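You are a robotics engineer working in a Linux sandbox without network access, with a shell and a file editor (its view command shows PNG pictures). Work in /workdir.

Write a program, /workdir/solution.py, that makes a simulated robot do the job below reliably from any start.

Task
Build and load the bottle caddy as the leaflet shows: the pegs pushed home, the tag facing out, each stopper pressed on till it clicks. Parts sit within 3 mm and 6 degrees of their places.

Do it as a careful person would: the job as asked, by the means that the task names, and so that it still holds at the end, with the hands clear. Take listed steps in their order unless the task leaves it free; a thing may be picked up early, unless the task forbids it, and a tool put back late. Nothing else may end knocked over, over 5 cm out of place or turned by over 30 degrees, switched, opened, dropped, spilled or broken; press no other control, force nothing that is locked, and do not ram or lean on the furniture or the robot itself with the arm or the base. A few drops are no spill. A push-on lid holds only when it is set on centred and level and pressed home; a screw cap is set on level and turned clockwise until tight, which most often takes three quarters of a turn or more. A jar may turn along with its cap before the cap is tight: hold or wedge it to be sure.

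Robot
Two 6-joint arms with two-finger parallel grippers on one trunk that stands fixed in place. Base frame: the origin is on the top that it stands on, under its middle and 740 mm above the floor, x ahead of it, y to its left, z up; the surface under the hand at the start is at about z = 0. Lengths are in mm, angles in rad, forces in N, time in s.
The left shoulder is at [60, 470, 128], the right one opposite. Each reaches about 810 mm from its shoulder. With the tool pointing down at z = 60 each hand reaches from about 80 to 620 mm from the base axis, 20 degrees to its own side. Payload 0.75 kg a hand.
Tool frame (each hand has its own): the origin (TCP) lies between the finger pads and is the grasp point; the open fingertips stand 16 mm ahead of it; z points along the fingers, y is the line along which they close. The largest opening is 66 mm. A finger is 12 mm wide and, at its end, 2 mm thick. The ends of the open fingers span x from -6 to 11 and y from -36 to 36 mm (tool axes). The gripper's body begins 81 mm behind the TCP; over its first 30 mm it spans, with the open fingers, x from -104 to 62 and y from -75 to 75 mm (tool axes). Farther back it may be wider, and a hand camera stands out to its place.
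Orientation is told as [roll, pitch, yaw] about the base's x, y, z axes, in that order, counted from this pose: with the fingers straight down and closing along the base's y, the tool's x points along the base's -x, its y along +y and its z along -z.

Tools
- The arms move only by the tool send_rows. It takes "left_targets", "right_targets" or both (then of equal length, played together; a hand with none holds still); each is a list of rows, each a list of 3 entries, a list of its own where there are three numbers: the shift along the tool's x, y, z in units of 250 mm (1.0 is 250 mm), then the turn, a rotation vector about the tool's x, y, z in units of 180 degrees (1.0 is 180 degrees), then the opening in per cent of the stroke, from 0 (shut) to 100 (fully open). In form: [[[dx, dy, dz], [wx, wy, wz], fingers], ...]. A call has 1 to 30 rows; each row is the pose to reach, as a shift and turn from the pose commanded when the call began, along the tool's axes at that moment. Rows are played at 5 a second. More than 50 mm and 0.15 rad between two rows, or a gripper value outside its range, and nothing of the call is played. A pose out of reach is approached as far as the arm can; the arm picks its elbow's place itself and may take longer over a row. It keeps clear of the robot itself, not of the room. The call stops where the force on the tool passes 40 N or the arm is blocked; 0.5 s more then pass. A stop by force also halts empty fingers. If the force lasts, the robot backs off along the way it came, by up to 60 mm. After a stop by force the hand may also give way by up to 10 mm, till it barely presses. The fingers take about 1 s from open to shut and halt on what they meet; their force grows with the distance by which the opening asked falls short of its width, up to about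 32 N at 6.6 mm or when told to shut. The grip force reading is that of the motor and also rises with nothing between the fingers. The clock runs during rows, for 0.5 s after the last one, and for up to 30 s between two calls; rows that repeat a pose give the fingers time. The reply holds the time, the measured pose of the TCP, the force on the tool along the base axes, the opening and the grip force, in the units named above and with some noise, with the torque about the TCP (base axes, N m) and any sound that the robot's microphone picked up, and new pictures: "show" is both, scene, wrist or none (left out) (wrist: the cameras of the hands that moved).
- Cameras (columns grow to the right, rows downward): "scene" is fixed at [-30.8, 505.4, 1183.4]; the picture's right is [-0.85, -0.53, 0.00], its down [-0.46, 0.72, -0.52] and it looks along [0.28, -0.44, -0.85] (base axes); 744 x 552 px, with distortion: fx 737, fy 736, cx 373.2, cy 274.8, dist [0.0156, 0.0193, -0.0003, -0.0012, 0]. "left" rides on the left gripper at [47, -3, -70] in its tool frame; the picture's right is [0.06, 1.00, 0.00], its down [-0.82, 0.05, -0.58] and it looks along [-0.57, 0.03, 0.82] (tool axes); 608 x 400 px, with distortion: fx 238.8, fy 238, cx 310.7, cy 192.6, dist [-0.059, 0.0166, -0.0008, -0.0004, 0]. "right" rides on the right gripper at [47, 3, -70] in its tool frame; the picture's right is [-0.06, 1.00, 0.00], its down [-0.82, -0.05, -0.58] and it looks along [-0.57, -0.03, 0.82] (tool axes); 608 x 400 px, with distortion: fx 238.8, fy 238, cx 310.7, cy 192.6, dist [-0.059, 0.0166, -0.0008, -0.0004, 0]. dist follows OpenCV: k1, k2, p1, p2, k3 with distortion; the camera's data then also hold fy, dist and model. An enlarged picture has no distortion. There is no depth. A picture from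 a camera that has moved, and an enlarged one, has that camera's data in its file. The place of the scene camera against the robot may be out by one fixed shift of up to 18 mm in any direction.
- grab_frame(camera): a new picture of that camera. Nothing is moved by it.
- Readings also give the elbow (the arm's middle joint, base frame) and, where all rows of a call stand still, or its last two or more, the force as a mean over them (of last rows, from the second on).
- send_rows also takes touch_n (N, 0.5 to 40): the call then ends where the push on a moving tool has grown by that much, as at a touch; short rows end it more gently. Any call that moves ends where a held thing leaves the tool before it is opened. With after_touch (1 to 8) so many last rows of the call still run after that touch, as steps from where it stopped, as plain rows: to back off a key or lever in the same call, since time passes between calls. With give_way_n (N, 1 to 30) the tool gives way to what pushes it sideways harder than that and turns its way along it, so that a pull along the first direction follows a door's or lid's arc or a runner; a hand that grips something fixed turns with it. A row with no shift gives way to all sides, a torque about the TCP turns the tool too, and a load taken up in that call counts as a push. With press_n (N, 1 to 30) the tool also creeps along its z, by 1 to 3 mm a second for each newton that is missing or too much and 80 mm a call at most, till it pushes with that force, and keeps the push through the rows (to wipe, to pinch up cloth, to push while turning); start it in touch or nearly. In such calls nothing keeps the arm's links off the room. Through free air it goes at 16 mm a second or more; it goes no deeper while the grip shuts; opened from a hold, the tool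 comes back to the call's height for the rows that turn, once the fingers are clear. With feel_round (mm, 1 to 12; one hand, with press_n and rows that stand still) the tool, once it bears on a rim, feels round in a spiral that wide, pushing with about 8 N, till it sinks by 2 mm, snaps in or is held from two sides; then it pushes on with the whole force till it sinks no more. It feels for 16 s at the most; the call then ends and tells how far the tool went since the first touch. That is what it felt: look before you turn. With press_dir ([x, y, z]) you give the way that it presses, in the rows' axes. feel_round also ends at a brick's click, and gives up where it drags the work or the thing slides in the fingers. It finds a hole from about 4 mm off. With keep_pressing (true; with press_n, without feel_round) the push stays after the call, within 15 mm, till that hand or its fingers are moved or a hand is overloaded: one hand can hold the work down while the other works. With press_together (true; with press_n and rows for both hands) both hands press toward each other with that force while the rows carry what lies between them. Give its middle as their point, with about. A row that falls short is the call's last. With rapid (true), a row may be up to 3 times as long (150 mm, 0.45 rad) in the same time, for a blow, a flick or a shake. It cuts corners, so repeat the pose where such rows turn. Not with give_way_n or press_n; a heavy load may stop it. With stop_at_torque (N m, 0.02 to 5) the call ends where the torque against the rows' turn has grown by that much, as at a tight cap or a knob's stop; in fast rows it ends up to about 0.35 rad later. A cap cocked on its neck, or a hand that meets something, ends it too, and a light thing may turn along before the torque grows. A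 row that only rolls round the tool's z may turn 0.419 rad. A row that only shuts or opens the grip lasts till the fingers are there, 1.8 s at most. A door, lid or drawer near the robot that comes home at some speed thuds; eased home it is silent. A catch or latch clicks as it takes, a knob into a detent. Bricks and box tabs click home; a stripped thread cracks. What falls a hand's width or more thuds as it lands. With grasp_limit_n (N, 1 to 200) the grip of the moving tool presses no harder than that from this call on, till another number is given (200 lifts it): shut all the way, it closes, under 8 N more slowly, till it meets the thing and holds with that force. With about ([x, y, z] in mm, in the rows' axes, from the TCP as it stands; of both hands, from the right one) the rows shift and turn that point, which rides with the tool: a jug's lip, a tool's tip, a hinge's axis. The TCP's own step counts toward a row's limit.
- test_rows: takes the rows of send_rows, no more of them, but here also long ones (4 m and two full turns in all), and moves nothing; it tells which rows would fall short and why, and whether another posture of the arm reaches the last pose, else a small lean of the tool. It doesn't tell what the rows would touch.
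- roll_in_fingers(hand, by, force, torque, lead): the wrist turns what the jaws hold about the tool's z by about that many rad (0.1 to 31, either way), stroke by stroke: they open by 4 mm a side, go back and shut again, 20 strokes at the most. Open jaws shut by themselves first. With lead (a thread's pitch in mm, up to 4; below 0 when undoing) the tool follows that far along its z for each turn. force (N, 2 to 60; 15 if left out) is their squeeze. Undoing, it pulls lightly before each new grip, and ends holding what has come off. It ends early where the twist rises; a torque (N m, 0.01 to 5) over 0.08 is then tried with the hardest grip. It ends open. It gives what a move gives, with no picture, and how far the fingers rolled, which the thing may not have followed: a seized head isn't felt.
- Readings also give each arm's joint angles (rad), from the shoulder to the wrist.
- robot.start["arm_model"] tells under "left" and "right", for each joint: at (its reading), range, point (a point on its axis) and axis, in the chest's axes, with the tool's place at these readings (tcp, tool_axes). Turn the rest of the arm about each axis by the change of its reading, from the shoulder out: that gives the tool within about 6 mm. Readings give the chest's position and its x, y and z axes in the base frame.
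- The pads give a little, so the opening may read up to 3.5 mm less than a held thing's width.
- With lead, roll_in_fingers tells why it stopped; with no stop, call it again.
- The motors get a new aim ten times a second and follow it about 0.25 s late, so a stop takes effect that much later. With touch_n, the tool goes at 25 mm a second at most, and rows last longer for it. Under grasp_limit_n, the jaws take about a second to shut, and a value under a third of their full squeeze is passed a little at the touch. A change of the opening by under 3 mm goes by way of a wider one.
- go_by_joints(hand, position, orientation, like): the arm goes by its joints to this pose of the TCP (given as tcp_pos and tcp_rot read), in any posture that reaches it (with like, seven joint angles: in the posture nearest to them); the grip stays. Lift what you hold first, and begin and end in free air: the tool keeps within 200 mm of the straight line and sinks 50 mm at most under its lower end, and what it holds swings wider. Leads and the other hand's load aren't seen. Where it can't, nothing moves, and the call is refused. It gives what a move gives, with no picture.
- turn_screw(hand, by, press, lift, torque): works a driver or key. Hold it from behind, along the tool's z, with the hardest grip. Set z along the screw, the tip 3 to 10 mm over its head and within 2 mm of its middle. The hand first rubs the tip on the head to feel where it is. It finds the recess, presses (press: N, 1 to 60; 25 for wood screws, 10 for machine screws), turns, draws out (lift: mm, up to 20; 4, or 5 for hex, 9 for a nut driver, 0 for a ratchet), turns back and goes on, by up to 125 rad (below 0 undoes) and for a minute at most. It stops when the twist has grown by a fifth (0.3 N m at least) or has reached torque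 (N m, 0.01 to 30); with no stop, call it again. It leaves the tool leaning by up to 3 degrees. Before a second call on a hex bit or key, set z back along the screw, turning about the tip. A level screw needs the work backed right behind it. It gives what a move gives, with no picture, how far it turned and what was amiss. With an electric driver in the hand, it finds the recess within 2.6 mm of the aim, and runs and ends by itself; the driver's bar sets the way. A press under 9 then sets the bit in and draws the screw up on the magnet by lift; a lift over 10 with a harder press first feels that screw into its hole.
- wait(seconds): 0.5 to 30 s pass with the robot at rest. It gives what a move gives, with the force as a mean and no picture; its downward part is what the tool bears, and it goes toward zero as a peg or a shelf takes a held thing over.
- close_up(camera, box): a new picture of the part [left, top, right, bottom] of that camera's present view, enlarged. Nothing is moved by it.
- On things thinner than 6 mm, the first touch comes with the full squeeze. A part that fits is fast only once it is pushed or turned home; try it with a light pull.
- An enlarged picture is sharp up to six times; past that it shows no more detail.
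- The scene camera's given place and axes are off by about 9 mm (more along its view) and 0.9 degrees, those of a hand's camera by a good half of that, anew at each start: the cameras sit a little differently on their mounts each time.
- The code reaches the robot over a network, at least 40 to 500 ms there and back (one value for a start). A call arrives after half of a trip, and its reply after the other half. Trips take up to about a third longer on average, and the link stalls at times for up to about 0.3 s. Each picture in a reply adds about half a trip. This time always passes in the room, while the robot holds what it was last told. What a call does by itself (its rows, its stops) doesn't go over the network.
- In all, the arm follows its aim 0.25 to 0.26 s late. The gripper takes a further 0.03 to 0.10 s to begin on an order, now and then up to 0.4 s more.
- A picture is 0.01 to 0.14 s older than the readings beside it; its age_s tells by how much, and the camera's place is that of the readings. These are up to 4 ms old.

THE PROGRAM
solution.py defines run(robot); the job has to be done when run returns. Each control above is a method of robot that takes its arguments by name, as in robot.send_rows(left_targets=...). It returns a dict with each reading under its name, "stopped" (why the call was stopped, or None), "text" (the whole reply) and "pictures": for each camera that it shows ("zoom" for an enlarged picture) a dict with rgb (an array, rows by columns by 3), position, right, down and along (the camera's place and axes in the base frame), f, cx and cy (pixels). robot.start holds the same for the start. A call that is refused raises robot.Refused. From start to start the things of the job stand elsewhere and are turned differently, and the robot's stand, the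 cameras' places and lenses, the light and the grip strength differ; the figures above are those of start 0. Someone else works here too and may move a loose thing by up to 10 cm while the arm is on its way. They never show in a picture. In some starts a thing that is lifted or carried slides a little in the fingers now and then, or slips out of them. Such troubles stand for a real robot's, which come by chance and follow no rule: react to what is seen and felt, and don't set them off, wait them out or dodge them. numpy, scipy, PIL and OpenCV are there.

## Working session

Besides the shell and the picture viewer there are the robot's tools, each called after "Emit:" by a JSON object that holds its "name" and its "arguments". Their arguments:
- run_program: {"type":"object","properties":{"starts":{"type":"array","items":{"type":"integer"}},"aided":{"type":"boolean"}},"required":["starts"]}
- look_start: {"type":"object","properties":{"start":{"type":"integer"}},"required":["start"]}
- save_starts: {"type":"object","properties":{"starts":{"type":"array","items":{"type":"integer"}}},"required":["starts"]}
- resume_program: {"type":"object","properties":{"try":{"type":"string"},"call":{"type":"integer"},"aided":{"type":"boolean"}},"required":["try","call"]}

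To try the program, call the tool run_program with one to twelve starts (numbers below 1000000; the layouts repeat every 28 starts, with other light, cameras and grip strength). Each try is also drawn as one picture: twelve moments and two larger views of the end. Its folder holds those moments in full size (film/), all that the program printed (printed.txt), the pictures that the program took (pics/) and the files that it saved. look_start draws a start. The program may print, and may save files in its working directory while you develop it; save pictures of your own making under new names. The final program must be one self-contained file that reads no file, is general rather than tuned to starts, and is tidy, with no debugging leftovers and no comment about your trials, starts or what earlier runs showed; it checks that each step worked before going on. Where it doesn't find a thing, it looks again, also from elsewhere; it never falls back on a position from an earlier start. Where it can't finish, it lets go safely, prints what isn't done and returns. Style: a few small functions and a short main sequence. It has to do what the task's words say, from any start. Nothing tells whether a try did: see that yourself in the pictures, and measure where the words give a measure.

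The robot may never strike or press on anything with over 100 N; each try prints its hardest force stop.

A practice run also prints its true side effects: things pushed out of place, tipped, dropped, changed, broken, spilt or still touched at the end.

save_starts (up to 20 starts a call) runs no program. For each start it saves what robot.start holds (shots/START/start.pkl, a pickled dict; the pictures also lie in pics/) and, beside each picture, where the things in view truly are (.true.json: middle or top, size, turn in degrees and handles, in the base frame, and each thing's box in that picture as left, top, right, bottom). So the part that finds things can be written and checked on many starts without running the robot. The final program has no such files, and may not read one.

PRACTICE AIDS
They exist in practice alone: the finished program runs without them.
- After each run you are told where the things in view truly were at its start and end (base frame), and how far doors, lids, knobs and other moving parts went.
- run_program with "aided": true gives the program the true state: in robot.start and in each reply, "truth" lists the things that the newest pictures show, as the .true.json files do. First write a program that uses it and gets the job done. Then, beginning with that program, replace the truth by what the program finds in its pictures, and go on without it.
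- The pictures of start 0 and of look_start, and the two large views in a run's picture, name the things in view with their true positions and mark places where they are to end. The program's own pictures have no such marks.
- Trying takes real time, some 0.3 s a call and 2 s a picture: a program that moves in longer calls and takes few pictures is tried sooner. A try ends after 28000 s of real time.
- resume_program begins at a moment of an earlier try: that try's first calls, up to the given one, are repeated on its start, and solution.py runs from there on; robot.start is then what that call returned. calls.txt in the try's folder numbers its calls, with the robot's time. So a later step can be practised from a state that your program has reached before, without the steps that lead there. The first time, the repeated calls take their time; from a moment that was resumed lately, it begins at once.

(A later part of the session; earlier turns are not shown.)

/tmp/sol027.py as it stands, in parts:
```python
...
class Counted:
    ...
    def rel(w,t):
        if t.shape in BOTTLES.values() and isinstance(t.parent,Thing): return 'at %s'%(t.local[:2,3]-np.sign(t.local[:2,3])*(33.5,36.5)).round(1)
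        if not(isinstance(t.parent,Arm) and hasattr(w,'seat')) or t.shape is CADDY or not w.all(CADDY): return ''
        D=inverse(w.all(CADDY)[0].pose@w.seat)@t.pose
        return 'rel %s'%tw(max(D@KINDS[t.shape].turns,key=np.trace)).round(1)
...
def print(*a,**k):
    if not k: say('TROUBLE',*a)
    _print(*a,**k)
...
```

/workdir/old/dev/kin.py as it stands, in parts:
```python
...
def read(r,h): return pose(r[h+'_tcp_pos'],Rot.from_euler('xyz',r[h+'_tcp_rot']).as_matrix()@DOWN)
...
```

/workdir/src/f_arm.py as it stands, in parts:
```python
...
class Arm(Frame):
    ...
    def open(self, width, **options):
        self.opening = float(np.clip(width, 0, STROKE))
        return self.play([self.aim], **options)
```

Emit:
{"name": "run_program", "arguments": {"starts": [242,243,244,245,246,247,248,249,250,251,252,260], "aided": true}}

```text
start 242: the program ran to its end; ended at 1131 s after 543 calls; force stops 0; side effects: none; picture: runs/029_start242/film.png
truly, at the start (base frame, mm): bottle caddy middle [154.0, 46.0, 43.0], turned 90.0 degrees; cross divider middle [330.0, 241.0, 41.0], turned -38.0 degrees; handle board middle [373.0, 207.0, 92.0], turned -128.0 degrees; chalk tag middle [291.0, 271.0, 39.0], turned -128.0 degrees; locking peg middle [294.0, 380.0, 9.0], turned -130.0 degrees; locking peg middle [34.0, 145.0, 9.0], turned -6.0 degrees; small brown bottle middle [299.0, -3.0, 89.0], turned -59.0 degrees; small brown bottle middle [329.0, -91.0, 89.0], turned 173.0 degrees; small green bottle middle [100.0, -178.0, 89.0], turned 5.0 degrees; small green bottle middle [399.0, -281.0, 89.0], turned -56.0 degrees; yellow stopper middle [177.0, -255.0, 14.0], turned -169.0 degrees; yellow stopper middle [272.0, -488.0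, 14.0], turned 87.0 degrees; white stopper middle [5.0, -307.0, 14.0], turned -4.0 degrees; white stopper middle [267.0, -313.0, 14.0], turned 72.0 degrees; stopper block middle [238.0, -415.0, 8.0], turned -90.0 degrees; leaflet middle [544.0, 6.0, 133.0], turned -90.0 degrees
truly, at the end (base frame, mm): bottle caddy middle [155.0, 45.0, 43.0], turned 89.0 degrees; cross divider middle [151.0, 45.0, 41.0], turned -91.0 degrees; handle board middle [151.0, 45.0, 92.0], turned -92.0 degrees; chalk tag middle [232.0, 44.0, 53.0], turned 89.0 degrees; locking peg middle [149.0, -29.0, 68.0], turned 88.0 degrees; locking peg middle [154.0, 120.0, 68.0], turned -92.0 degrees; small brown bottle middle [117.0, 82.0, 97.0], turned -55.0 degrees; small brown bottle middle [188.0, 11.0, 97.0], turned 161.0 degrees; small green bottle middle [115.0, 13.0, 97.0], turned 12.0 degrees; small green bottle middle [189.0, 78.0, 97.0], turned -53.0 degrees; yellow stopper middle [117.0, 82.0, 191.0], turned 9.0 degrees; yellow stopper middle [272.0, -488.0, 14.0], turned 87.0 degrees; white stopper middle [5.0, -307.0, 14.0], turned -4.0 degrees; white stopper middle [189.0, 78.0, 191.0], turned -126.0 degrees; stopper block middle [238.0, -415.0, 8.0], turned -90.0 degrees; dial thermometer middle [238.0, 725.0, 43.0], turned -90.0 degrees
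stopper: no hand can bring the part to its place
stopper: no hand can bring the part to its place
stopper: no hand can bring the part to its place
stopper: no hand can bring the part to its place
stopper: no hand can bring the part to its place
stopper: no hand can bring the part to its place
stopper: no hand can bring the part to its place
stopper: no hand can bring the part to its place
Stopped, as too many attempts went wrong. Not done: stopper, stopper.

start 243: the program ran to its end; ended at 1394 s after 885 calls; force stops 0; side effects: none; picture: runs/029_start243/film.png
truly, at the start (base frame, mm): bottle caddy middle [245.0, -20.0, 43.0], turned 6.0 degrees; cross divider middle [214.0, 176.0, 41.0], turned -3.0 degrees; handle board middle [269.0, 173.0, 92.0], turned -93.0 degrees; chalk tag middle [165.0, 179.0, 39.0], turned -93.0 degrees; locking peg middle [328.0, 372.0, 9.0], turned -52.0 degrees; locking peg middle [450.0, 248.0, 9.0], turned 115.0 degrees; small brown bottle middle [96.0, -161.0, 89.0], turned -93.0 degrees; small brown bottle middle [450.0, -143.0, 89.0], turned -151.0 degrees; small green bottle middle [522.0, -393.0, 89.0], turned 23.0 degrees; small green bottle middle [335.0, -200.0, 89.0], turned -24.0 degrees; yellow stopper middle [384.0, -430.0, 14.0], turned -109.0 degrees; yellow stopper middle [172.0, -231.0, 14.0], turned -170.0 degrees; white stopper middle [395.0, -32.0, 14.0], turned 105.0 degrees; white stopper middle [238.0, -232.0, 14.0], turned -130.0 degrees; stopper block middle [338.0, -365.0, 8.0], turned -90.0 degrees; slotted board stand middle [219.0, 176.0, 15.0], turned -93.0 degrees
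truly, at the end (base frame, mm): bottle caddy middle [244.0, -18.0, 43.0], turned -22.0 degrees; cross divider middle [246.0, -14.0, 41.0], turned -22.0 degrees; handle board middle [246.0, -14.0, 92.0], turned -22.0 degrees; chalk tag middle [216.0, -89.0, 53.0], turned -22.0 degrees; locking peg middle [177.0, 14.0, 68.0], turned -22.0 degrees; locking peg middle [315.0, -41.0, 68.0], turned 158.0 degrees; small brown bottle middle [200.0, -35.0, 97.0], turned -94.0 degrees; small brown bottle middle [291.0, 8.0, 97.0], turned -148.0 degrees; small green bottle middle [229.0, 33.0, 97.0], turned 115.0 degrees; small green bottle middle [261.0, -58.0, 97.0], turned 6.0 degrees; yellow stopper middle [291.0, 8.0, 191.0], turned 50.0 degrees; yellow stopper middle [200.0, -35.0, 191.0], turned -62.0 degrees; white stopper middle [261.0, -58.0, 191.0], turned 51.0 degrees; white stopper middle [229.0, 33.0, 191.0], turned -14.0 degrees; stopper block middle [338.0, -365.0, 8.0], turned -90.0 degrees; dial thermometer middle [338.0, 775.0, 43.0], turned -90.0 degrees
bottle: the brown bottle doesn't sit right

start 244: the program ran to its end; ended at 1494 s after 918 calls; force stops 0; side effects: none; picture: runs/029_start244/film.png
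truly, at the start (base frame, mm): bottle caddy middle [336.0, 9.0, 43.0], turned -108.0 degrees; cross divider middle [340.0, 285.0, 41.0], turned -19.0 degrees; handle board middle [392.0, 267.0, 92.0], turned -109.0 degrees; chalk tag middle [293.0, 302.0, 39.0], turned -109.0 degrees; locking peg middle [506.0, 327.0, 9.0], turned -56.0 degrees; locking peg middle [178.0, 302.0, 9.0], turned -33.0 degrees; small brown bottle middle [320.0, -152.0, 89.0], turned 175.0 degrees; small brown bottle middle [164.0, -84.0, 89.0], turned -130.0 degrees; small green bottle middle [487.0, -255.0, 89.0], turned -24.0 degrees; small green bottle middle [164.0, -330.0, 89.0], turned -98.0 degrees; yellow stopper middle [379.0, -244.0, 14.0], turned 166.0 degrees; yellow stopper middle [462.0, -159.0, 14.0], turned 94.0 degrees; white stopper middle [185.0, -223.0, 14.0], turned -82.0 degrees; white stopper middle [480.0, 60.0, 14.0], turned 143.0 degrees; stopper block middle [338.0, -365.0, 8.0], turned -90.0 degrees; slotted board stand middle [345.0, 284.0, 15.0], turned -109.0 degrees
truly, at the end (base frame, mm): bottle caddy middle [369.0, -1.0, 43.0], turned -70.0 degrees; cross divider middle [373.0, 0.0, 41.0], turned -70.0 degrees; handle board middle [373.0, 0.0, 92.0], turned -70.0 degrees; chalk tag middle [297.0, -26.0, 53.0], turned -70.0 degrees; locking peg middle [347.0, 70.0, 68.0], turned -69.0 degrees; locking peg middle [398.0, -69.0, 68.0], turned 110.0 degrees; small brown bottle middle [418.0, -19.0, 97.0], turned -151.0 degrees; small brown bottle middle [327.0, 20.0, 97.0], turned -144.0 degrees; small green bottle middle [396.0, 45.0, 97.0], turned 79.0 degrees; small green bottle middle [349.0, -42.0, 97.0], turned -80.0 degrees; yellow stopper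 middle [327.0, 20.0, 191.0], turned -60.0 degrees; yellow stopper middle [418.0, -19.0, 191.0], turned 39.0 degrees; white stopper middle [349.0, -42.0, 191.0], turned 0.0 degrees; white stopper middle [396.0, 45.0, 191.0], turned -129.0 degrees; stopper block middle [338.0, -365.0, 8.0], turned -90.0 degrees; slotted board stand middle [342.0, 285.0, 15.0], turned -110.0 degrees
final the fingers missed the peg
final the fingers missed the peg
final the fingers missed the peg

start 245: the program ran to its end; ended at 1723 s after 1025 calls; force stops 0; side effects: none; picture: runs/029_start245/film.png
truly, at the start (base frame, mm): bottle caddy middle [199.0, 54.0, 43.0], turned 37.0 degrees; cross divider middle [323.0, 293.0, 41.0], turned 9.0 degrees; handle board middle [377.0, 301.0, 92.0], turned -81.0 degrees; chalk tag middle [274.0, 285.0, 39.0], turned -81.0 degrees; locking peg middle [107.0, 273.0, 9.0], turned -161.0 degrees; locking peg middle [261.0, 463.0, 9.0], turned -41.0 degrees; small brown bottle middle [359.0, -136.0, 89.0], turned 89.0 degrees; small brown bottle middle [536.0, -184.0, 89.0], turned -165.0 degrees; small green bottle middle [432.0, -426.0, 89.0], turned -26.0 degrees; small green bottle middle [383.0, -9.0, 89.0], turned -58.0 degrees; yellow stopper middle [300.0, -206.0, 14.0], turned 154.0 degrees; yellow stopper middle [167.0, -117.0, 14.0], turned -88.0 degrees; white stopper middle [347.0, -432.0, 14.0], turned -52.0 degrees; white stopper middle [271.0, -145.0, 14.0], turned -120.0 degrees; stopper block middle [264.0, -272.0, 8.0], turned -114.0 degrees; slotted board stand middle [328.0, 294.0, 15.0], turned -81.0 degrees
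truly, at the end (base frame, mm): bottle caddy middle [194.0, 59.0, 43.0], turned 40.0 degrees; cross divider middle [191.0, 62.0, 41.0], turned -139.0 degrees; handle board middle [192.0, 62.0, 92.0], turned -139.0 degrees; chalk tag middle [242.0, 1.0, 53.0], turned 40.0 degrees; locking peg middle [248.0, 110.0, 68.0], turned -139.0 degrees; locking peg middle [135.0, 13.0, 68.0], turned 42.0 degrees; small brown bottle middle [193.0, 110.0, 97.0], turned 128.0 degrees; small brown bottle middle [189.0, 13.0, 97.0], turned -106.0 degrees; small green bottle middle [241.0, 58.0, 97.0], turned 40.0 degrees; small green bottle middle [143.0, 67.0, 97.0], turned -67.0 degrees; yellow stopper middle [189.0, 13.0, 191.0], turned 121.0 degrees; yellow stopper middle [193.0, 110.0, 191.0], turned -72.0 degrees; white stopper middle [143.0, 67.0, 191.0], turned 117.0 degrees; white stopper middle [241.0, 58.0, 191.0], turned 163.0 degrees; slotted board stand middle [327.0, 294.0, 15.0], turned -81.0 degrees; stopper block middle [264.0, -272.0, 8.0], turned -114.0 degrees
bottle: the brown bottle doesn't sit right
bottle: the brown bottle doesn't sit right
bottle: the green bottle doesn't sit right
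stopper: the yellow stopper was not where it had been

start 246: the program ran to its end; ended at 1279 s after 854 calls; force stops 0; side effects: none; picture: runs/029_start246/film.png
truly, at the start (base frame, mm): bottle caddy middle [231.0, 30.0, 43.0], turned -78.0 degrees; cross divider middle [246.0, 236.0, 41.0], turned -3.0 degrees; handle board middle [301.0, 233.0, 92.0], turned -93.0 degrees; chalk tag middle [197.0, 238.0, 39.0], turned -93.0 degrees; locking peg middle [456.0, 248.0, 9.0], turned 15.0 degrees; locking peg middle [198.0, 422.0, 9.0], turned -153.0 degrees; small brown bottle middle [370.0, -179.0, 89.0], turned 142.0 degrees; small brown bottle middle [167.0, -170.0, 89.0], turned -101.0 degrees; small green bottle middle [387.0, 127.0, 89.0], turned 15.0 degrees; small green bottle middle [486.0, -459.0, 89.0], turned -176.0 degrees; yellow stopper middle [447.0, -124.0, 14.0], turned -151.0 degrees; yellow stopper middle [364.0, -299.0, 14.0], turned -150.0 degrees; white stopper middle [505.0, -269.0, 14.0], turned 62.0 degrees; white stopper middle [251.0, -159.0, 14.0], turned 86.0 degrees; stopper block middle [338.0, -365.0, 8.0], turned -90.0 degrees; slotted board stand middle [251.0, 235.0, 15.0], turned -93.0 degrees
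truly, at the end (base frame, mm): bottle caddy middle [241.0, 30.0, 43.0], turned -81.0 degrees; cross divider middle [244.0, 31.0, 41.0], turned -81.0 degrees; handle board middle [244.0, 31.0, 92.0], turned -81.0 degrees; chalk tag middle [166.0, 18.0, 53.0], turned -81.0 degrees; locking peg middle [233.0, 104.0, 68.0], turned -81.0 degrees; locking peg middle [256.0, -43.0, 68.0], turned 99.0 degrees; small brown bottle middle [203.0, 58.0, 97.0], turned -168.0 degrees; small brown bottle middle [284.0, 3.0, 97.0], turned -104.0 degrees; small green bottle middle [275.0, 69.0, 97.0], turned 18.0 degrees; small green bottle middle [214.0, -8.0, 97.0], turned -125.0 degrees; yellow stopper middle [284.0, 3.0, 191.0], turned -98.0 degrees; yellow stopper middle [203.0, 58.0, 191.0], turned 5.0 degrees; white stopper middle [214.0, -8.0, 191.0], turned 140.0 degrees; white stopper middle [275.0, 69.0, 191.0], turned -178.0 degrees; stopper block middle [338.0, -365.0, 8.0], turned -90.0 degrees; slotted board stand middle [249.0, 236.0, 15.0], turned -93.0 degrees
stopper: the white stopper was not where it had been
final no grip
final no grip

start 247: the program ran to its end; ended at 1636 s after 915 calls; force stops 0; side effects: none; picture: runs/029_start247/film.png
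truly, at the start (base frame, mm): bottle caddy middle [221.0, -48.0, 43.0], turned -138.0 degrees; cross divider middle [439.0, 264.0, 41.0], turned 12.0 degrees; handle board middle [493.0, 275.0, 92.0], turned -78.0 degrees; chalk tag middle [391.0, 253.0, 39.0], turned -78.0 degrees; locking peg middle [430.0, 48.0, 9.0], turned -174.0 degrees; locking peg middle [352.0, 470.0, 9.0], turned 159.0 degrees; small brown bottle middle [420.0, -179.0, 89.0], turned -40.0 degrees; small brown bottle middle [124.0, -308.0, 89.0], turned -104.0 degrees; small green bottle middle [427.0, -35.0, 89.0], turned -116.0 degrees; small green bottle middle [468.0, -279.0, 89.0], turned 117.0 degrees; yellow stopper middle [243.0, -271.0, 14.0], turned -91.0 degrees; yellow stopper middle [298.0, -436.0, 14.0], turned 155.0 degrees; white stopper middle [355.0, -304.0, 14.0], turned -159.0 degrees; white stopper middle [583.0, -270.0, 14.0], turned -161.0 degrees; slotted board stand middle [444.0, 265.0, 15.0], turned -78.0 degrees; leaflet middle [642.0, 40.0, 133.0], turned -90.0 degrees
truly, at the end (base frame, mm): bottle caddy middle [229.0, -71.0, 43.0], turned -143.0 degrees; cross divider middle [231.0, -74.0, 41.0], turned 37.0 degrees; handle board middle [232.0, -74.0, 92.0], turned -143.0 degrees; chalk tag middle [183.0, -11.0, 53.0], turned -143.0 degrees; locking peg middle [172.0, -119.0, 68.0], turned 37.0 degrees; locking peg middle [291.0, -30.0, 68.0], turned -144.0 degrees; small brown bottle middle [236.0, -25.0, 97.0], turned 21.0 degrees; small brown bottle middle [227.0, -123.0, 97.0], turned -106.0 degrees; small green bottle middle [183.0, -64.0, 97.0], turned -51.0 degrees; small green bottle middle [280.0, -82.0, 97.0], turned 161.0 degrees; yellow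 stopper middle [236.0, -25.0, 191.0], turned -177.0 degrees; yellow stopper middle [227.0, -123.0, 191.0], turned -27.0 degrees; white stopper middle [280.0, -82.0, 191.0], turned 148.0 degrees; white stopper middle [183.0, -64.0, 191.0], turned -117.0 degrees; stopper block middle [338.0, -365.0, 8.0], turned -90.0 degrees; slotted board stand middle [441.0, 264.0, 15.0], turned -78.0 degrees

start 248: the program ran to its end; ended at 1367 s after 822 calls; force stops 0; side effects: none; picture: runs/029_start248/film.png
truly, at the start (base frame, mm): bottle caddy middle [189.0, 80.0, 43.0], turned -150.0 degrees; cross divider middle [334.0, 301.0, 41.0], turned 0.0 degrees; handle board middle [389.0, 301.0, 92.0], turned -90.0 degrees; chalk tag middle [284.0, 301.0, 39.0], turned -90.0 degrees; locking peg middle [485.0, 341.0, 9.0], turned 2.0 degrees; locking peg middle [388.0, 60.0, 9.0], turned 13.0 degrees; small brown bottle middle [366.0, -56.0, 89.0], turned -115.0 degrees; small brown bottle middle [277.0, -472.0, 89.0], turned -161.0 degrees; small green bottle middle [464.0, 56.0, 89.0], turned 66.0 degrees; small green bottle middle [60.0, -260.0, 89.0], turned 173.0 degrees; yellow stopper middle [251.0, -160.0, 14.0], turned -19.0 degrees; yellow stopper middle [276.0, -95.0, 14.0], turned 155.0 degrees; white stopper middle [474.0, -396.0, 14.0], turned -31.0 degrees; white stopper middle [189.0, -162.0, 14.0], turned 29.0 degrees; slotted board stand middle [339.0, 301.0, 15.0], turned -90.0 degrees; leaflet middle [624.0, 22.0, 133.0], turned -89.0 degrees
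truly, at the end (base frame, mm): bottle caddy middle [193.0, 92.0, 43.0], turned -136.0 degrees; cross divider middle [196.0, 89.0, 41.0], turned 44.0 degrees; handle board middle [196.0, 89.0, 92.0], turned 44.0 degrees; chalk tag middle [139.0, 147.0, 53.0], turned -136.0 degrees; locking peg middle [249.0, 141.0, 68.0], turned -134.0 degrees; locking peg middle [143.0, 38.0, 68.0], turned 44.0 degrees; small brown bottle middle [195.0, 138.0, 97.0], turned -101.0 degrees; small brown bottle middle [199.0, 40.0, 97.0], turned -91.0 degrees; small green bottle middle [147.0, 91.0, 97.0], turned 36.0 degrees; small green bottle middle [246.0, 85.0, 97.0], turned 143.0 degrees; yellow stopper middle [199.0, 40.0, 191.0], turned 99.0 degrees; yellow stopper middle [195.0, 138.0, 191.0], turned 142.0 degrees; white stopper middle [246.0, 85.0, 191.0], turned 110.0 degrees; white stopper middle [147.0, 91.0, 191.0], turned -42.0 degrees; stopper block middle [338.0, -365.0, 8.0], turned -90.0 degrees; slotted board stand middle [333.0, 302.0, 15.0], turned -90.0 degrees
stopper: the yellow stopper was not where it had been

start 249: the program ran to its end; ended at 1326 s after 855 calls; force stops 0; side effects: none; picture: runs/029_start249/film.png
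truly, at the start (base frame, mm): bottle caddy middle [365.0, 48.0, 43.0], turned 115.0 degrees; cross divider middle [425.0, 281.0, 41.0], turned 28.0 degrees; handle board middle [473.0, 307.0, 92.0], turned -62.0 degrees; chalk tag middle [381.0, 257.0, 39.0], turned -62.0 degrees; locking peg middle [223.0, 161.0, 9.0], turned 67.0 degrees; locking peg middle [223.0, 226.0, 9.0], turned -153.0 degrees; small brown bottle middle [161.0, 74.0, 89.0], turned 96.0 degrees; small brown bottle middle [383.0, -274.0, 89.0], turned 100.0 degrees; small green bottle middle [323.0, -154.0, 89.0], turned -3.0 degrees; small green bottle middle [501.0, -453.0, 89.0], turned -112.0 degrees; yellow stopper middle [257.0, -218.0, 14.0], turned 104.0 degrees; white stopper middle [194.0, -251.0, 14.0], turned 108.0 degrees; white stopper middle [408.0, -161.0, 14.0], turned 15.0 degrees; stopper block middle [338.0, -365.0, 8.0], turned -90.0 degrees; slotted board stand middle [429.0, 283.0, 15.0], turned -62.0 degrees; leaflet middle [645.0, 24.0, 133.0], turned -92.0 degrees
truly, at the end (base frame, mm): bottle caddy middle [377.0, 42.0, 43.0], turned 110.0 degrees; cross divider middle [373.0, 41.0, 41.0], turned 110.0 degrees; handle board middle [374.0, 40.0, 92.0], turned -70.0 degrees; chalk tag middle [449.0, 67.0, 53.0], turned 110.0 degrees; locking peg middle [349.0, 110.0, 68.0], turned -70.0 degrees; locking peg middle [399.0, -30.0, 68.0], turned 110.0 degrees; small brown bottle middle [420.0, 20.0, 97.0], turned 145.0 degrees; small brown bottle middle [326.0, 60.0, 97.0], turned 165.0 degrees; small green bottle middle [397.0, 84.0, 97.0], turned -25.0 degrees; small green bottle middle [349.0, -2.0, 97.0], turned -48.0 degrees; yellow stopper middle [420.0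, 20.0, 191.0], turned 14.0 degrees; yellow stopper middle [326.0, 60.0, 191.0], turned -174.0 degrees; white stopper middle [349.0, -2.0, 191.0], turned -163.0 degrees; white stopper middle [397.0, 84.0, 191.0], turned -32.0 degrees; stopper block middle [338.0, -365.0, 8.0], turned -90.0 degrees; slotted board stand middle [429.0, 283.0, 15.0], turned -62.0 degrees

start 250: the program ran to its end; ended at 1425 s after 851 calls; force stops 0; side effects: none; picture: runs/029_start250/film.png
truly, at the start (base frame, mm): bottle caddy middle [295.0, 59.0, 43.0], turned -75.0 degrees; cross divider middle [394.0, 258.0, 41.0], turned 5.0 degrees; handle board middle [449.0, 263.0, 92.0], turned -85.0 degrees; chalk tag middle [345.0, 254.0, 39.0], turned -85.0 degrees; locking peg middle [247.0, 430.0, 9.0], turned -16.0 degrees; locking peg middle [132.0, 252.0, 9.0], turned -39.0 degrees; small brown bottle middle [125.0, -45.0, 89.0], turned -15.0 degrees; small brown bottle middle [454.0, -117.0, 89.0], turned 68.0 degrees; small green bottle middle [195.0, -459.0, 89.0], turned -33.0 degrees; small green bottle middle [447.0, -271.0, 89.0], turned -16.0 degrees; yellow stopper middle [489.0, -345.0, 14.0], turned 82.0 degrees; white stopper middle [107.0, -153.0, 14.0], turned -122.0 degrees; white stopper middle [371.0, -231.0, 14.0], turned 170.0 degrees; stopper block middle [338.0, -365.0, 8.0], turned -90.0 degrees; slotted board stand middle [399.0, 259.0, 15.0], turned -85.0 degrees; leaflet middle [632.0, 58.0, 133.0], turned -85.0 degrees
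truly, at the end (base frame, mm): bottle caddy middle [305.0, 54.0, 43.0], turned -79.0 degrees; cross divider middle [309.0, 54.0, 41.0], turned 100.0 degrees; handle board middle [309.0, 54.0, 92.0], turned -79.0 degrees; chalk tag middle [231.0, 40.0, 53.0], turned -79.0 degrees; locking peg middle [323.0, -19.0, 68.0], turned 101.0 degrees; locking peg middle [296.0, 127.0, 68.0], turned -79.0 degrees; small brown bottle middle [267.0, 80.0, 97.0], turned 33.0 degrees; small brown bottle middle [351.0, 29.0, 97.0], turned 88.0 degrees; small green bottle middle [279.0, 16.0, 97.0], turned 75.0 degrees; small green bottle middle [339.0, 92.0, 97.0], turned 81.0 degrees; yellow stopper middle [267.0, 80.0, 191.0], turned -152.0 degrees; yellow stopper middle [351.0, 29.0, 191.0], turned 1.0 degrees; white stopper middle [339.0, 92.0, 191.0], turned -72.0 degrees; white stopper middle [279.0, 16.0, 191.0], turned 114.0 degrees; stopper block middle [338.0, -365.0, 8.0], turned -90.0 degrees; slotted board stand middle [397.0, 259.0, 15.0], turned -85.0 degrees
final the fingers missed the peg
final the fingers missed the peg
final the fingers missed the peg
final the fingers missed the peg
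final the fingers missed the peg
final the fingers missed the peg

start 251: the program ran to its end; ended at 1346 s after 821 calls; force stops 0; side effects: none; picture: runs/029_start251/film.png
truly, at the start (base frame, mm): bottle caddy middle [324.0, 77.0, 43.0], turned -174.0 degrees; cross divider middle [345.0, 258.0, 41.0], turned 2.0 degrees; handle board middle [400.0, 261.0, 92.0], turned -88.0 degrees; chalk tag middle [296.0, 256.0, 39.0], turned -88.0 degrees; locking peg middle [467.0, 168.0, 9.0], turned 167.0 degrees; locking peg middle [168.0, 254.0, 9.0], turned -128.0 degrees; small brown bottle middle [146.0, -147.0, 89.0], turned 128.0 degrees; small brown bottle middle [249.0, -462.0, 89.0], turned -100.0 degrees; small green bottle middle [165.0, -254.0, 89.0], turned -126.0 degrees; small green bottle middle [445.0, -140.0, 89.0], turned 112.0 degrees; yellow stopper middle [344.0, -87.0, 14.0], turned 58.0 degrees; yellow stopper middle [542.0, -283.0, 14.0], turned -106.0 degrees; white stopper middle [426.0, -54.0, 14.0], turned 164.0 degrees; white stopper middle [410.0, -224.0, 14.0], turned -114.0 degrees; slotted board stand middle [350.0, 259.0, 15.0], turned -88.0 degrees; stopper block middle [338.0, -365.0, 8.0], turned -90.0 degrees
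truly, at the end (base frame, mm): bottle caddy middle [309.0, 64.0, 43.0], turned -160.0 degrees; cross divider middle [310.0, 60.0, 41.0], turned 20.0 degrees; handle board middle [310.0, 60.0, 92.0], turned 19.0 degrees; chalk tag middle [284.0, 136.0, 53.0], turned -160.0 degrees; locking peg middle [239.0, 35.0, 68.0], turned 18.0 degrees; locking peg middle [380.0, 85.0, 68.0], turned -161.0 degrees; small brown bottle middle [329.0, 105.0, 97.0], turned 154.0 degrees; small brown bottle middle [290.0, 13.0, 97.0], turned -53.0 degrees; small green bottle middle [353.0, 37.0, 97.0], turned -159.0 degrees; small green bottle middle [266.0, 84.0, 97.0], turned 141.0 degrees; yellow stopper middle [329.0, 105.0, 191.0], turned 55.0 degrees; yellow stopper middle [290.0, 13.0, 191.0], turned -19.0 degrees; white stopper middle [353.0, 37.0, 191.0], turned -175.0 degrees; white stopper middle [266.0, 84.0, 191.0], turned -20.0 degrees; stopper block middle [338.0, -365.0, 8.0], turned -90.0 degrees; slotted board stand middle [342.0, 260.0, 15.0], turned -87.0 degrees
stopper: the white stopper was not where it had been
final no grip
final no grip
final no grip
final no grip
final the fingers missed the peg
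final no grip
final no grip

start 252: the program ran to its end; ended at 1411 s after 916 calls; force stops 0; side effects: none; picture: runs/029_start252/film.png
truly, at the start (base frame, mm): bottle caddy middle [303.0, 1.0, 43.0], turned 67.0 degrees; cross divider middle [339.0, 215.0, 41.0], turned 2.0 degrees; handle board middle [394.0, 217.0, 92.0], turned -88.0 degrees; chalk tag middle [290.0, 213.0, 39.0], turned -88.0 degrees; locking peg middle [485.0, 134.0, 9.0], turned -25.0 degrees; locking peg middle [486.0, 227.0, 9.0], turned -27.0 degrees; small brown bottle middle [309.0, -170.0, 89.0], turned 133.0 degrees; small brown bottle middle [553.0, -291.0, 89.0], turned 74.0 degrees; small green bottle middle [358.0, -320.0, 89.0], turned 9.0 degrees; small green bottle middle [457.0, -133.0, 89.0], turned 166.0 degrees; yellow stopper middle [402.0, -494.0, 14.0], turned 35.0 degrees; yellow stopper middle [292.0, -271.0, 14.0], turned 45.0 degrees; white stopper middle [387.0, -250.0, 14.0], turned -138.0 degrees; white stopper middle [141.0, -87.0, 14.0], turned 58.0 degrees; slotted board stand middle [344.0, 215.0, 15.0], turned -88.0 degrees; stopper block middle [338.0, -415.0, 8.0], turned -90.0 degrees
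truly, at the end (base frame, mm): bottle caddy middle [271.0, 15.0, 43.0], turned 66.0 degrees; cross divider middle [268.0, 17.0, 41.0], turned 66.0 degrees; handle board middle [267.0, 17.0, 92.0], turned -114.0 degrees; chalk tag middle [340.0, -16.0, 53.0], turned 66.0 degrees; locking peg middle [237.0, -51.0, 68.0], turned 66.0 degrees; locking peg middle [298.0, 84.0, 68.0], turned -114.0 degrees; small brown bottle middle [249.0, 64.0, 97.0], turned 174.0 degrees; small brown bottle middle [289.0, -27.0, 97.0], turned 144.0 degrees; small green bottle middle [314.0, 33.0, 97.0], turned 35.0 degrees; small green bottle middle [220.0, 2.0, 97.0], turned -133.0 degrees; yellow stopper middle [249.0, 64.0, 191.0], turned -173.0 degrees; yellow stopper middle [289.0, -27.0, 191.0], turned 166.0 degrees; white stopper middle [314.0, 33.0, 191.0], turned -20.0 degrees; white stopper middle [220.0, 2.0, 191.0], turned 98.0 degrees; stopper block middle [338.0, -415.0, 8.0], turned -90.0 degrees; dial thermometer middle [338.0, 725.0, 43.0], turned -90.0 degrees

start 260: the program ran to its end; ended at 1506 s after 903 calls; force stops 0; side effects: none; picture: runs/029_start260/film.png
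truly, at the start (base frame, mm): bottle caddy middle [367.0, 66.0, 43.0], turned -129.0 degrees; cross divider middle [368.0, 305.0, 41.0], turned -20.0 degrees; handle board middle [419.0, 286.0, 92.0], turned -110.0 degrees; chalk tag middle [322.0, 322.0, 39.0], turned -110.0 degrees; locking peg middle [168.0, 209.0, 9.0], turned 93.0 degrees; locking peg middle [537.0, 286.0, 9.0], turned 44.0 degrees; small brown bottle middle [276.0, -178.0, 89.0], turned 99.0 degrees; small brown bottle middle [221.0, -287.0, 89.0], turned -58.0 degrees; small green bottle middle [122.0, 68.0, 89.0], turned -129.0 degrees; small green bottle middle [425.0, -145.0, 89.0], turned -87.0 degrees; yellow stopper middle [534.0, -311.0, 14.0], turned -52.0 degrees; yellow stopper middle [434.0, -241.0, 14.0], turned 9.0 degrees; white stopper middle [383.0, -290.0, 14.0], turned 68.0 degrees; white stopper middle [77.0, -170.0, 14.0], turned 83.0 degrees; slotted board stand middle [373.0, 303.0, 15.0], turned -110.0 degrees; stopper block middle [363.0, -363.0, 8.0], turned -88.0 degrees
truly, at the end (base frame, mm): bottle caddy middle [383.0, 65.0, 43.0], turned -129.0 degrees; cross divider middle [386.0, 63.0, 41.0], turned 51.0 degrees; handle board middle [386.0, 63.0, 92.0], turned -130.0 degrees; chalk tag middle [323.0, 114.0, 53.0], turned -129.0 degrees; locking peg middle [339.0, 6.0, 68.0], turned 51.0 degrees; locking peg middle [433.0, 121.0, 68.0], turned -129.0 degrees; small brown bottle middle [378.0, 111.0, 97.0], turned 171.0 degrees; small brown bottle middle [393.0, 15.0, 97.0], turned -76.0 degrees; small green bottle middle [436.0, 64.0, 97.0], turned -133.0 degrees; small green bottle middle [336.0, 61.0, 97.0], turned -54.0 degrees; yellow stopper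 middle [393.0, 15.0, 191.0], turned -69.0 degrees; yellow stopper middle [378.0, 111.0, 191.0], turned 106.0 degrees; white stopper middle [336.0, 61.0, 191.0], turned 5.0 degrees; white stopper middle [436.0, 64.0, 191.0], turned 126.0 degrees; stopper block middle [363.0, -363.0, 8.0], turned -88.0 degrees; slotted board stand middle [370.0, 304.0, 15.0], turned -110.0 degrees
peg: the peg was not where it had been
bottle: the brown bottle doesn't sit right
```

```bash
cd /workdir && cat > dev/s3.py <<'E'
import glob,re,sys
for d in sorted(glob.glob(sys.argv[1])):
    L=open(d+'/log.txt').read().split('== 13')
    if len(L)<2: continue
    print(d[-3:]); cyc=None; prev=None
    for l in L[1].split('\n'):
        if l.startswith('CYCLE'): cyc=re.sub(r' rel.*','',l[6:])
        if l.startswith('TROUBLE'): cyc=l[14:30]
        if l.startswith('STATE'):
            p=l[6:].split('|'); print('  ',(cyc or '').ljust(44),'->',p[0], p[1] if not prev or p[1]!=prev[1] else ''); prev=p; cyc=None
E
python3 dev/s3.py 'runs/029*'
```

```text
243
                                                -> 15/0 15/-1   [245.0, -17.0] -22.0 
   0 turn 4 3 1 from -16 w 17.6 17.8            -> 4/1 15/-1  
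   1 turn 200 3 0 from -14 w 17.0 17.0          -> 6/1 4/-1   [245.0, -18.0] -22.0 
   0 turn 4 0 1 from -5 w 17.8 17.8             -> 3/0 4/-1  
   1 turn 200 0 0 from -0 w 17.0 17.0           -> 3/0 4/0  
   0 square 200 0 1 from -1 w 17.0 17.0         -> 3/0 4/0  
   1 turn 4 3 0 from -0 w 17.9 17.8             -> 3/0 4/2   [244.0, -18.0] -22.0 
   0 turn 4 3 1 from -0 w 17.8 17.8             -> 4/1 4/2  
   1 square 4 0 0 from 2 w 17.8 17.8            -> 4/1 3/1  
   0 turn 4 3 0 from -3 w 17.8 18.0             -> 4/0 4/1  
   1 turn 4 3 0 from 1 w 17.6 17.6              -> 4/0 3/0  
   0 square 4 0 1 from -2 w 17.8 17.8           -> 3/0 3/0  
   1 square 200 3 1 from 1 w 17.0 17.0          -> 4/0 4/0  
244
                                                -> 15/0 15/2   [368.0, -1.0] -71.0 
   the fingers miss                             -> 15/0 15/2  
   1 turn 4 3 1 from 15 w 17.9 17.9             -> 15/-1 3/0   [368.0, -1.0] -70.0 
   0 turn 4 3 0 from -16 w 17.9 17.9            -> 4/0 3/0  
   1 turn 4 0 0 from 1 w 17.5 17.5              -> 4/0 3/-1  
   0 turn 4 3 1 from -2 w 17.9 17.9             -> 3/0 3/-1  
   1 turn 4 3 1 from 1 w 17.5 17.5              -> 3/0 3/0   [369.0, -1.0] -70.0 
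   the fingers miss                             -> 4/-1 3/0  
   1 square 4 0 0 from 3 w 17.9 17.9            -> 4/-1 4/-1  
   0 square 4 3 0 from -1 w 17.9 17.9           -> 3/0 4/-1  
   the fingers miss                             -> 3/0 3/0  
   0 turn 4 0 1 from -0 w 17.5 17.5             -> 3/0 3/0  
   1 turn 4 3 0 from -0 w 17.9 17.9             -> 3/1 3/0  
245
                                                -> 15/1 15/1   [195.0, 56.0] 41.0 
   0 turn 200 0 0 from 16 w 17.1 17.1           -> 3/0 15/1  
   1 square 4 0 0 from 16 w 17.8 17.8           -> 3/0 3/0  
   0 turn 4 0 0 from -0 w 17.5 17.5             -> 3/0 3/0  
   1 turn 4 0 1 from -0 w 17.8 17.8             -> 4/0 3/0  
   0 turn 200 0 1 from 3 w 17.1 17.1            -> 3/0 3/1   [195.0, 57.0] 40.0 
   1 turn 4 3 1 from 1 w 17.8 17.8              -> 3/0 4/0   [195.0, 57.0] 41.0 
   0 square 4 3 1 from 1 w 17.5 17.8            -> 4/0 4/0  
   1 turn 200 3 0 from 1 w 17.1 17.1            -> 4/0 5/-1  
   0 square 200 0 1 from 2 w 17.1 17.1          -> 4/0 6/1   [195.0, 57.0] 40.0 
   1 turn 4 0 1 from 5 w 17.8 17.8              -> 4/-1 3/1   [194.0, 57.0] 41.0 
   0 turn 4 0 1 from 4 w 17.8 17.8              -> 4/2 4/1   [194.0, 58.0] 40.0 
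   1 square 200 0 1 from -3 w 17.1 17.1         -> 4/2 3/1   [194.0, 59.0] 40.0 
246
                                                -> 15/2 ?   [239.0, 30.0] -81.0 
   0 turn 4 3 1 from 0 w 19.2 17.7              -> 5/-3 15/-1  
   1 turn 4 0 0 from -15 w 17.7 17.7            -> 16/-2 4/0  
   no grip                                      -> 16/-2 4/0  
   1 turn 4 3 0 from -2 w 17.7 17.7             -> 16/-2 4/0  
   no grip                                      -> 16/-2 4/0  
   1 turn 4 0 1 from 1 w 17.7 17.7              -> 16/-2 3/0  
   0 square 200 0 0 from 1 w 16.8 16.8          -> 4/-1 3/0  
   1 turn 4 0 1 from -1 w 17.7 17.7             -> 4/-1 3/0  
   0 square 4 3 0 from 1 w 17.7 17.7            -> 3/0 4/0   [240.0, 30.0] -81.0 
   1 turn 4 3 0 from -1 w 17.7 18.0             -> 3/0 3/0  
   0 square 4 3 1 from -1 w 17.7 17.7           -> 4/0 3/0   [240.0, 29.0] -81.0 
   1 turn 4 0 0 from 1 w 17.7 17.7              -> 16/0 4/0   [241.0, 30.0] -81.0 
247
                                                -> 15/0 15/1   [229.0, -73.0] -142.0 
   0 square 200 0 0 from -13 w 17.0 17.0        -> 4/1 15/1  
   1 turn 200 3 1 from 16 w 17.0 17.0           -> 15/2 3/0   [229.0, -72.0] -142.0 
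   0 turn 4 3 0 from 18 w 17.5 17.5             -> 4/0 4/0  
   1 turn 4 0 0 from 3 w 17.8 17.8              -> 4/0 3/0  
   0 turn 4 3 0 from 6 w 17.8 17.8              -> 4/-1 4/0  
   1 square 200 3 0 from 4 w 16.8 16.8          -> 5/-1 4/-1   [229.0, -71.0] -142.0 
   0 turn 4 3 0 from 4 w 17.5 17.5              -> 4/1 5/0   [229.0, -71.0] -143.0 
   1 square 200 0 1 from 4 w 17.0 17.0          -> 4/1 3/0  
   0 turn 4 3 1 from 6 w 17.5 17.8              -> 4/2 3/1  
   1 square 4 3 1 from 1 w 17.8 18.0            -> 15/1 4/0  
   0 turn 4 3 1 from -13 w 17.8 17.8            -> 4/-1 5/0  
   1 square 4 3 1 from -5 w 17.8 18.0           -> 4/-1 4/0  
248
                                                -> 15/0 9/2   [196.0, 86.0] -137.0 
   0 turn 200 0 1 from 15 w 17.0 17.0           -> ? 14/2  
   1 turn 4 3 0 from 14 w 17.8 17.6             -> 6/1 4/0  
   0 square 200 0 0 from -6 w 16.8 16.8         -> ? 15/1   [195.0, 87.0] -137.0 
   1 turn 4 3 0 from 17 w 17.8 17.9             -> 5/0 3/0   [196.0, 87.0] -137.0 
   0 turn 4 0 0 from -1 w 17.9 17.8             -> ? 3/0   [195.0, 87.0] -137.0 
   1 square 200 0 0 from 1 w 16.8 16.8          -> 3/0 4/0  
   0 square 4 3 1 from 1 w 17.6 17.8            -> ? 3/0   [195.0, 88.0] -136.0 
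   1 turn 200 3 0 from -1 w 16.8 16.8           -> 7/-1 4/-1  
   0 turn 4 3 0 from -6 w 17.8 17.8             -> ? 6/0   [194.0, 89.0] -136.0 
   1 square 200 3 1 from 7 w 17.0 17.0          -> 4/-1 4/0   [194.0, 91.0] -136.0 
   0 turn 200 3 1 from 2 w 17.0 16.8            -> ? 8/0   [193.0, 92.0] -136.0 
   1 square 4 0 0 from 9 w 17.6 17.6            -> 4/2 3/0  
249
                                                -> 15/2 15/1   [374.0, 45.0] 111.0 
   0 square 4 0 1 from 16 w 17.7 17.7           -> 4/0 15/1  
   1 square 4 3 1 from 15 w 17.7 17.7           -> 4/0 3/0   [374.0, 44.0] 111.0 
   0 turn 4 3 1 from -2 w 17.7 17.7             -> 3/1 4/0   [374.0, 45.0] 111.0 
   1 turn 4 3 1 from 0 w 17.7 17.9              -> 4/1 4/-1   [375.0, 44.0] 111.0 
   0 turn 4 0 1 from -1 w 17.7 17.7             -> 3/0 4/-1  
   1 turn 200 3 1 from 1 w 16.8 16.8            -> 3/0 4/0   [376.0, 43.0] 111.0 
   0 turn 4 0 1 from -1 w 17.7 17.7             -> 4/1 4/1   [376.0, 43.0] 110.0 
   1 square 4 3 0 from 1 w 17.7 17.7            -> 4/1 4/0   [377.0, 42.0] 110.0 
   0 turn 200 3 0 from -2 w 16.8 16.8           -> 4/1 4/0  
   1 turn 200 3 0 from 1 w 16.8 16.8            -> 4/1 4/0   [378.0, 41.0] 110.0 
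   0 turn 200 0 1 from -2 w 16.8 16.8           -> 5/-1 15/-1   [377.0, 42.0] 110.0 
   1 turn 4 3 1 from 14 w 17.7 17.7             -> 14/0 4/0  
250
                                                -> 15/1 15/1   [303.0, 54.0] -79.0 
   0 square 4 0 0 from 10 w 17.7 17.7           -> 4/0 15/1   [304.0, 54.0] -79.0 
   the fingers miss                             -> 4/0 3/0  
   0 square 4 0 1 from 3 w 17.7 17.7            -> 3/-1 3/0  
   1 turn 4 3 0 from -0 w 17.7 17.7             -> 3/-1 3/1  
   the fingers miss                             -> 4/-1 3/0  
   1 square 4 3 1 from -0 w 17.7 17.7           -> 5/0 4/0  
   the fingers miss                             -> 3/0 4/0  
   1 turn 4 0 0 from -1 w 17.7 17.7             -> 3/0 3/0  
   the fingers miss                             -> 4/0 3/0   [305.0, 54.0] -79.0 
   1 square 4 3 1 from 1 w 17.3 17.7            -> 4/0 3/0  
   the fingers miss                             -> 4/0 4/0  
   the fingers miss                             -> 4/0 4/0  
251
                                                -> 15/0 15/1   [309.0, 62.0] -160.0 
   no grip                                      -> ? 15/1  
   1 turn 200 0 0 from 16 w 17.1 17.1           -> 15/0 4/0   [309.0, 63.0] -160.0 
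   no grip                                      -> ? 4/0  
   1 turn 4 3 1 from 1 w 17.7 17.7              -> 15/0 4/0  
   no grip                                      -> ? 4/0  
   1 turn 4 3 0 from 3 w 18.0 18.0              -> 15/0 3/0  
   no grip                                      -> ? 3/0  
   the fingers miss                             -> 15/-1 3/0  
   no grip                                      -> ? 3/0  
   1 turn 4 0 0 from 0 w 18.0 18.0              -> 15/-1 4/-1  
   no grip                                      -> ? 4/-1  
   1 turn 200 0 1 from 2 w 17.1 17.1            -> 15/-1 4/-2   [309.0, 64.0] -160.0 
252
                                                -> 15/-2 15/1   [269.0, 9.0] 66.0 
   0 square 200 0 1 from -1 w 16.8 16.8         -> 4/-1 15/1  
   1 turn 4 3 1 from -15 w 17.6 17.8            -> 4/-1 3/0  
   0 turn 200 3 0 from -2 w 16.9 16.9           -> 3/0 3/0   [271.0, 12.0] 66.0 
   1 turn 4 3 0 from -0 w 17.6 17.6             -> 4/0 4/0  
   0 square 4 0 0 from 2 w 17.6 17.6            -> 3/0 4/0  
   1 turn 200 3 0 from 1 w 16.9 16.9            -> 3/0 4/0  
   0 turn 200 0 0 from -0 w 16.8 16.8           -> 3/0 5/0  
   1 turn 200 3 0 from 2 w 16.9 16.9            -> 3/0 3/0  
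   0 turn 4 0 0 from 0 w 17.6 17.6              -> 4/0 4/0   [271.0, 13.0] 66.0 
   1 turn 4 0 1 from 0 w 17.6 17.6              -> 4/0 3/0  
   0 turn 200 3 0 from 2 w 16.8 16.8            -> 3/0 3/0   [271.0, 15.0] 66.0 
   1 turn 4 3 1 from 1 w 17.6 17.6              -> 5/0 3/0  
260
                                                -> 15/-1 15/1   [383.0, 61.0] -130.0 
   0 turn 4 0 0 from 15 w 17.9 17.6             -> ? 15/1   [382.0, 61.0] -130.0 
   1 turn 4 0 1 from 14 w 17.6 17.6             -> 3/0 3/0  
   0 turn 200 0 0 from -0 w 16.8 16.8           -> ? 3/0   [382.0, 62.0] -130.0 
   1 turn 200 0 1 from 1 w 16.8 16.8            -> 3/0 4/0  
   0 turn 4 3 1 from -1 w 17.9 17.9             -> ? 8/0  
   1 turn 4 3 0 from 12 w 17.6 17.9             -> 7/0 3/0   [383.0, 64.0] -130.0 
   0 square 4 3 1 from -6 w 17.6 17.6           -> ? 4/0  
   1 turn 200 3 0 from 2 w 16.8 16.8            -> 7/3 4/0  
   0 turn 200 3 1 from -6 w 16.8 16.8           -> ? 4/-1   [383.0, 65.0] -129.0 
   1 turn 200 0 0 from 0 w 16.8 16.8            -> 4/-1 3/0  
   0 turn 4 0 0 from 2 w 17.9 17.6              -> ? 4/0   [382.0, 65.0] -129.0 
   1 turn 200 3 1 from 3 w 16.8 16.8            -> 3/0 3/0   [383.0, 65.0] -129.0 
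```

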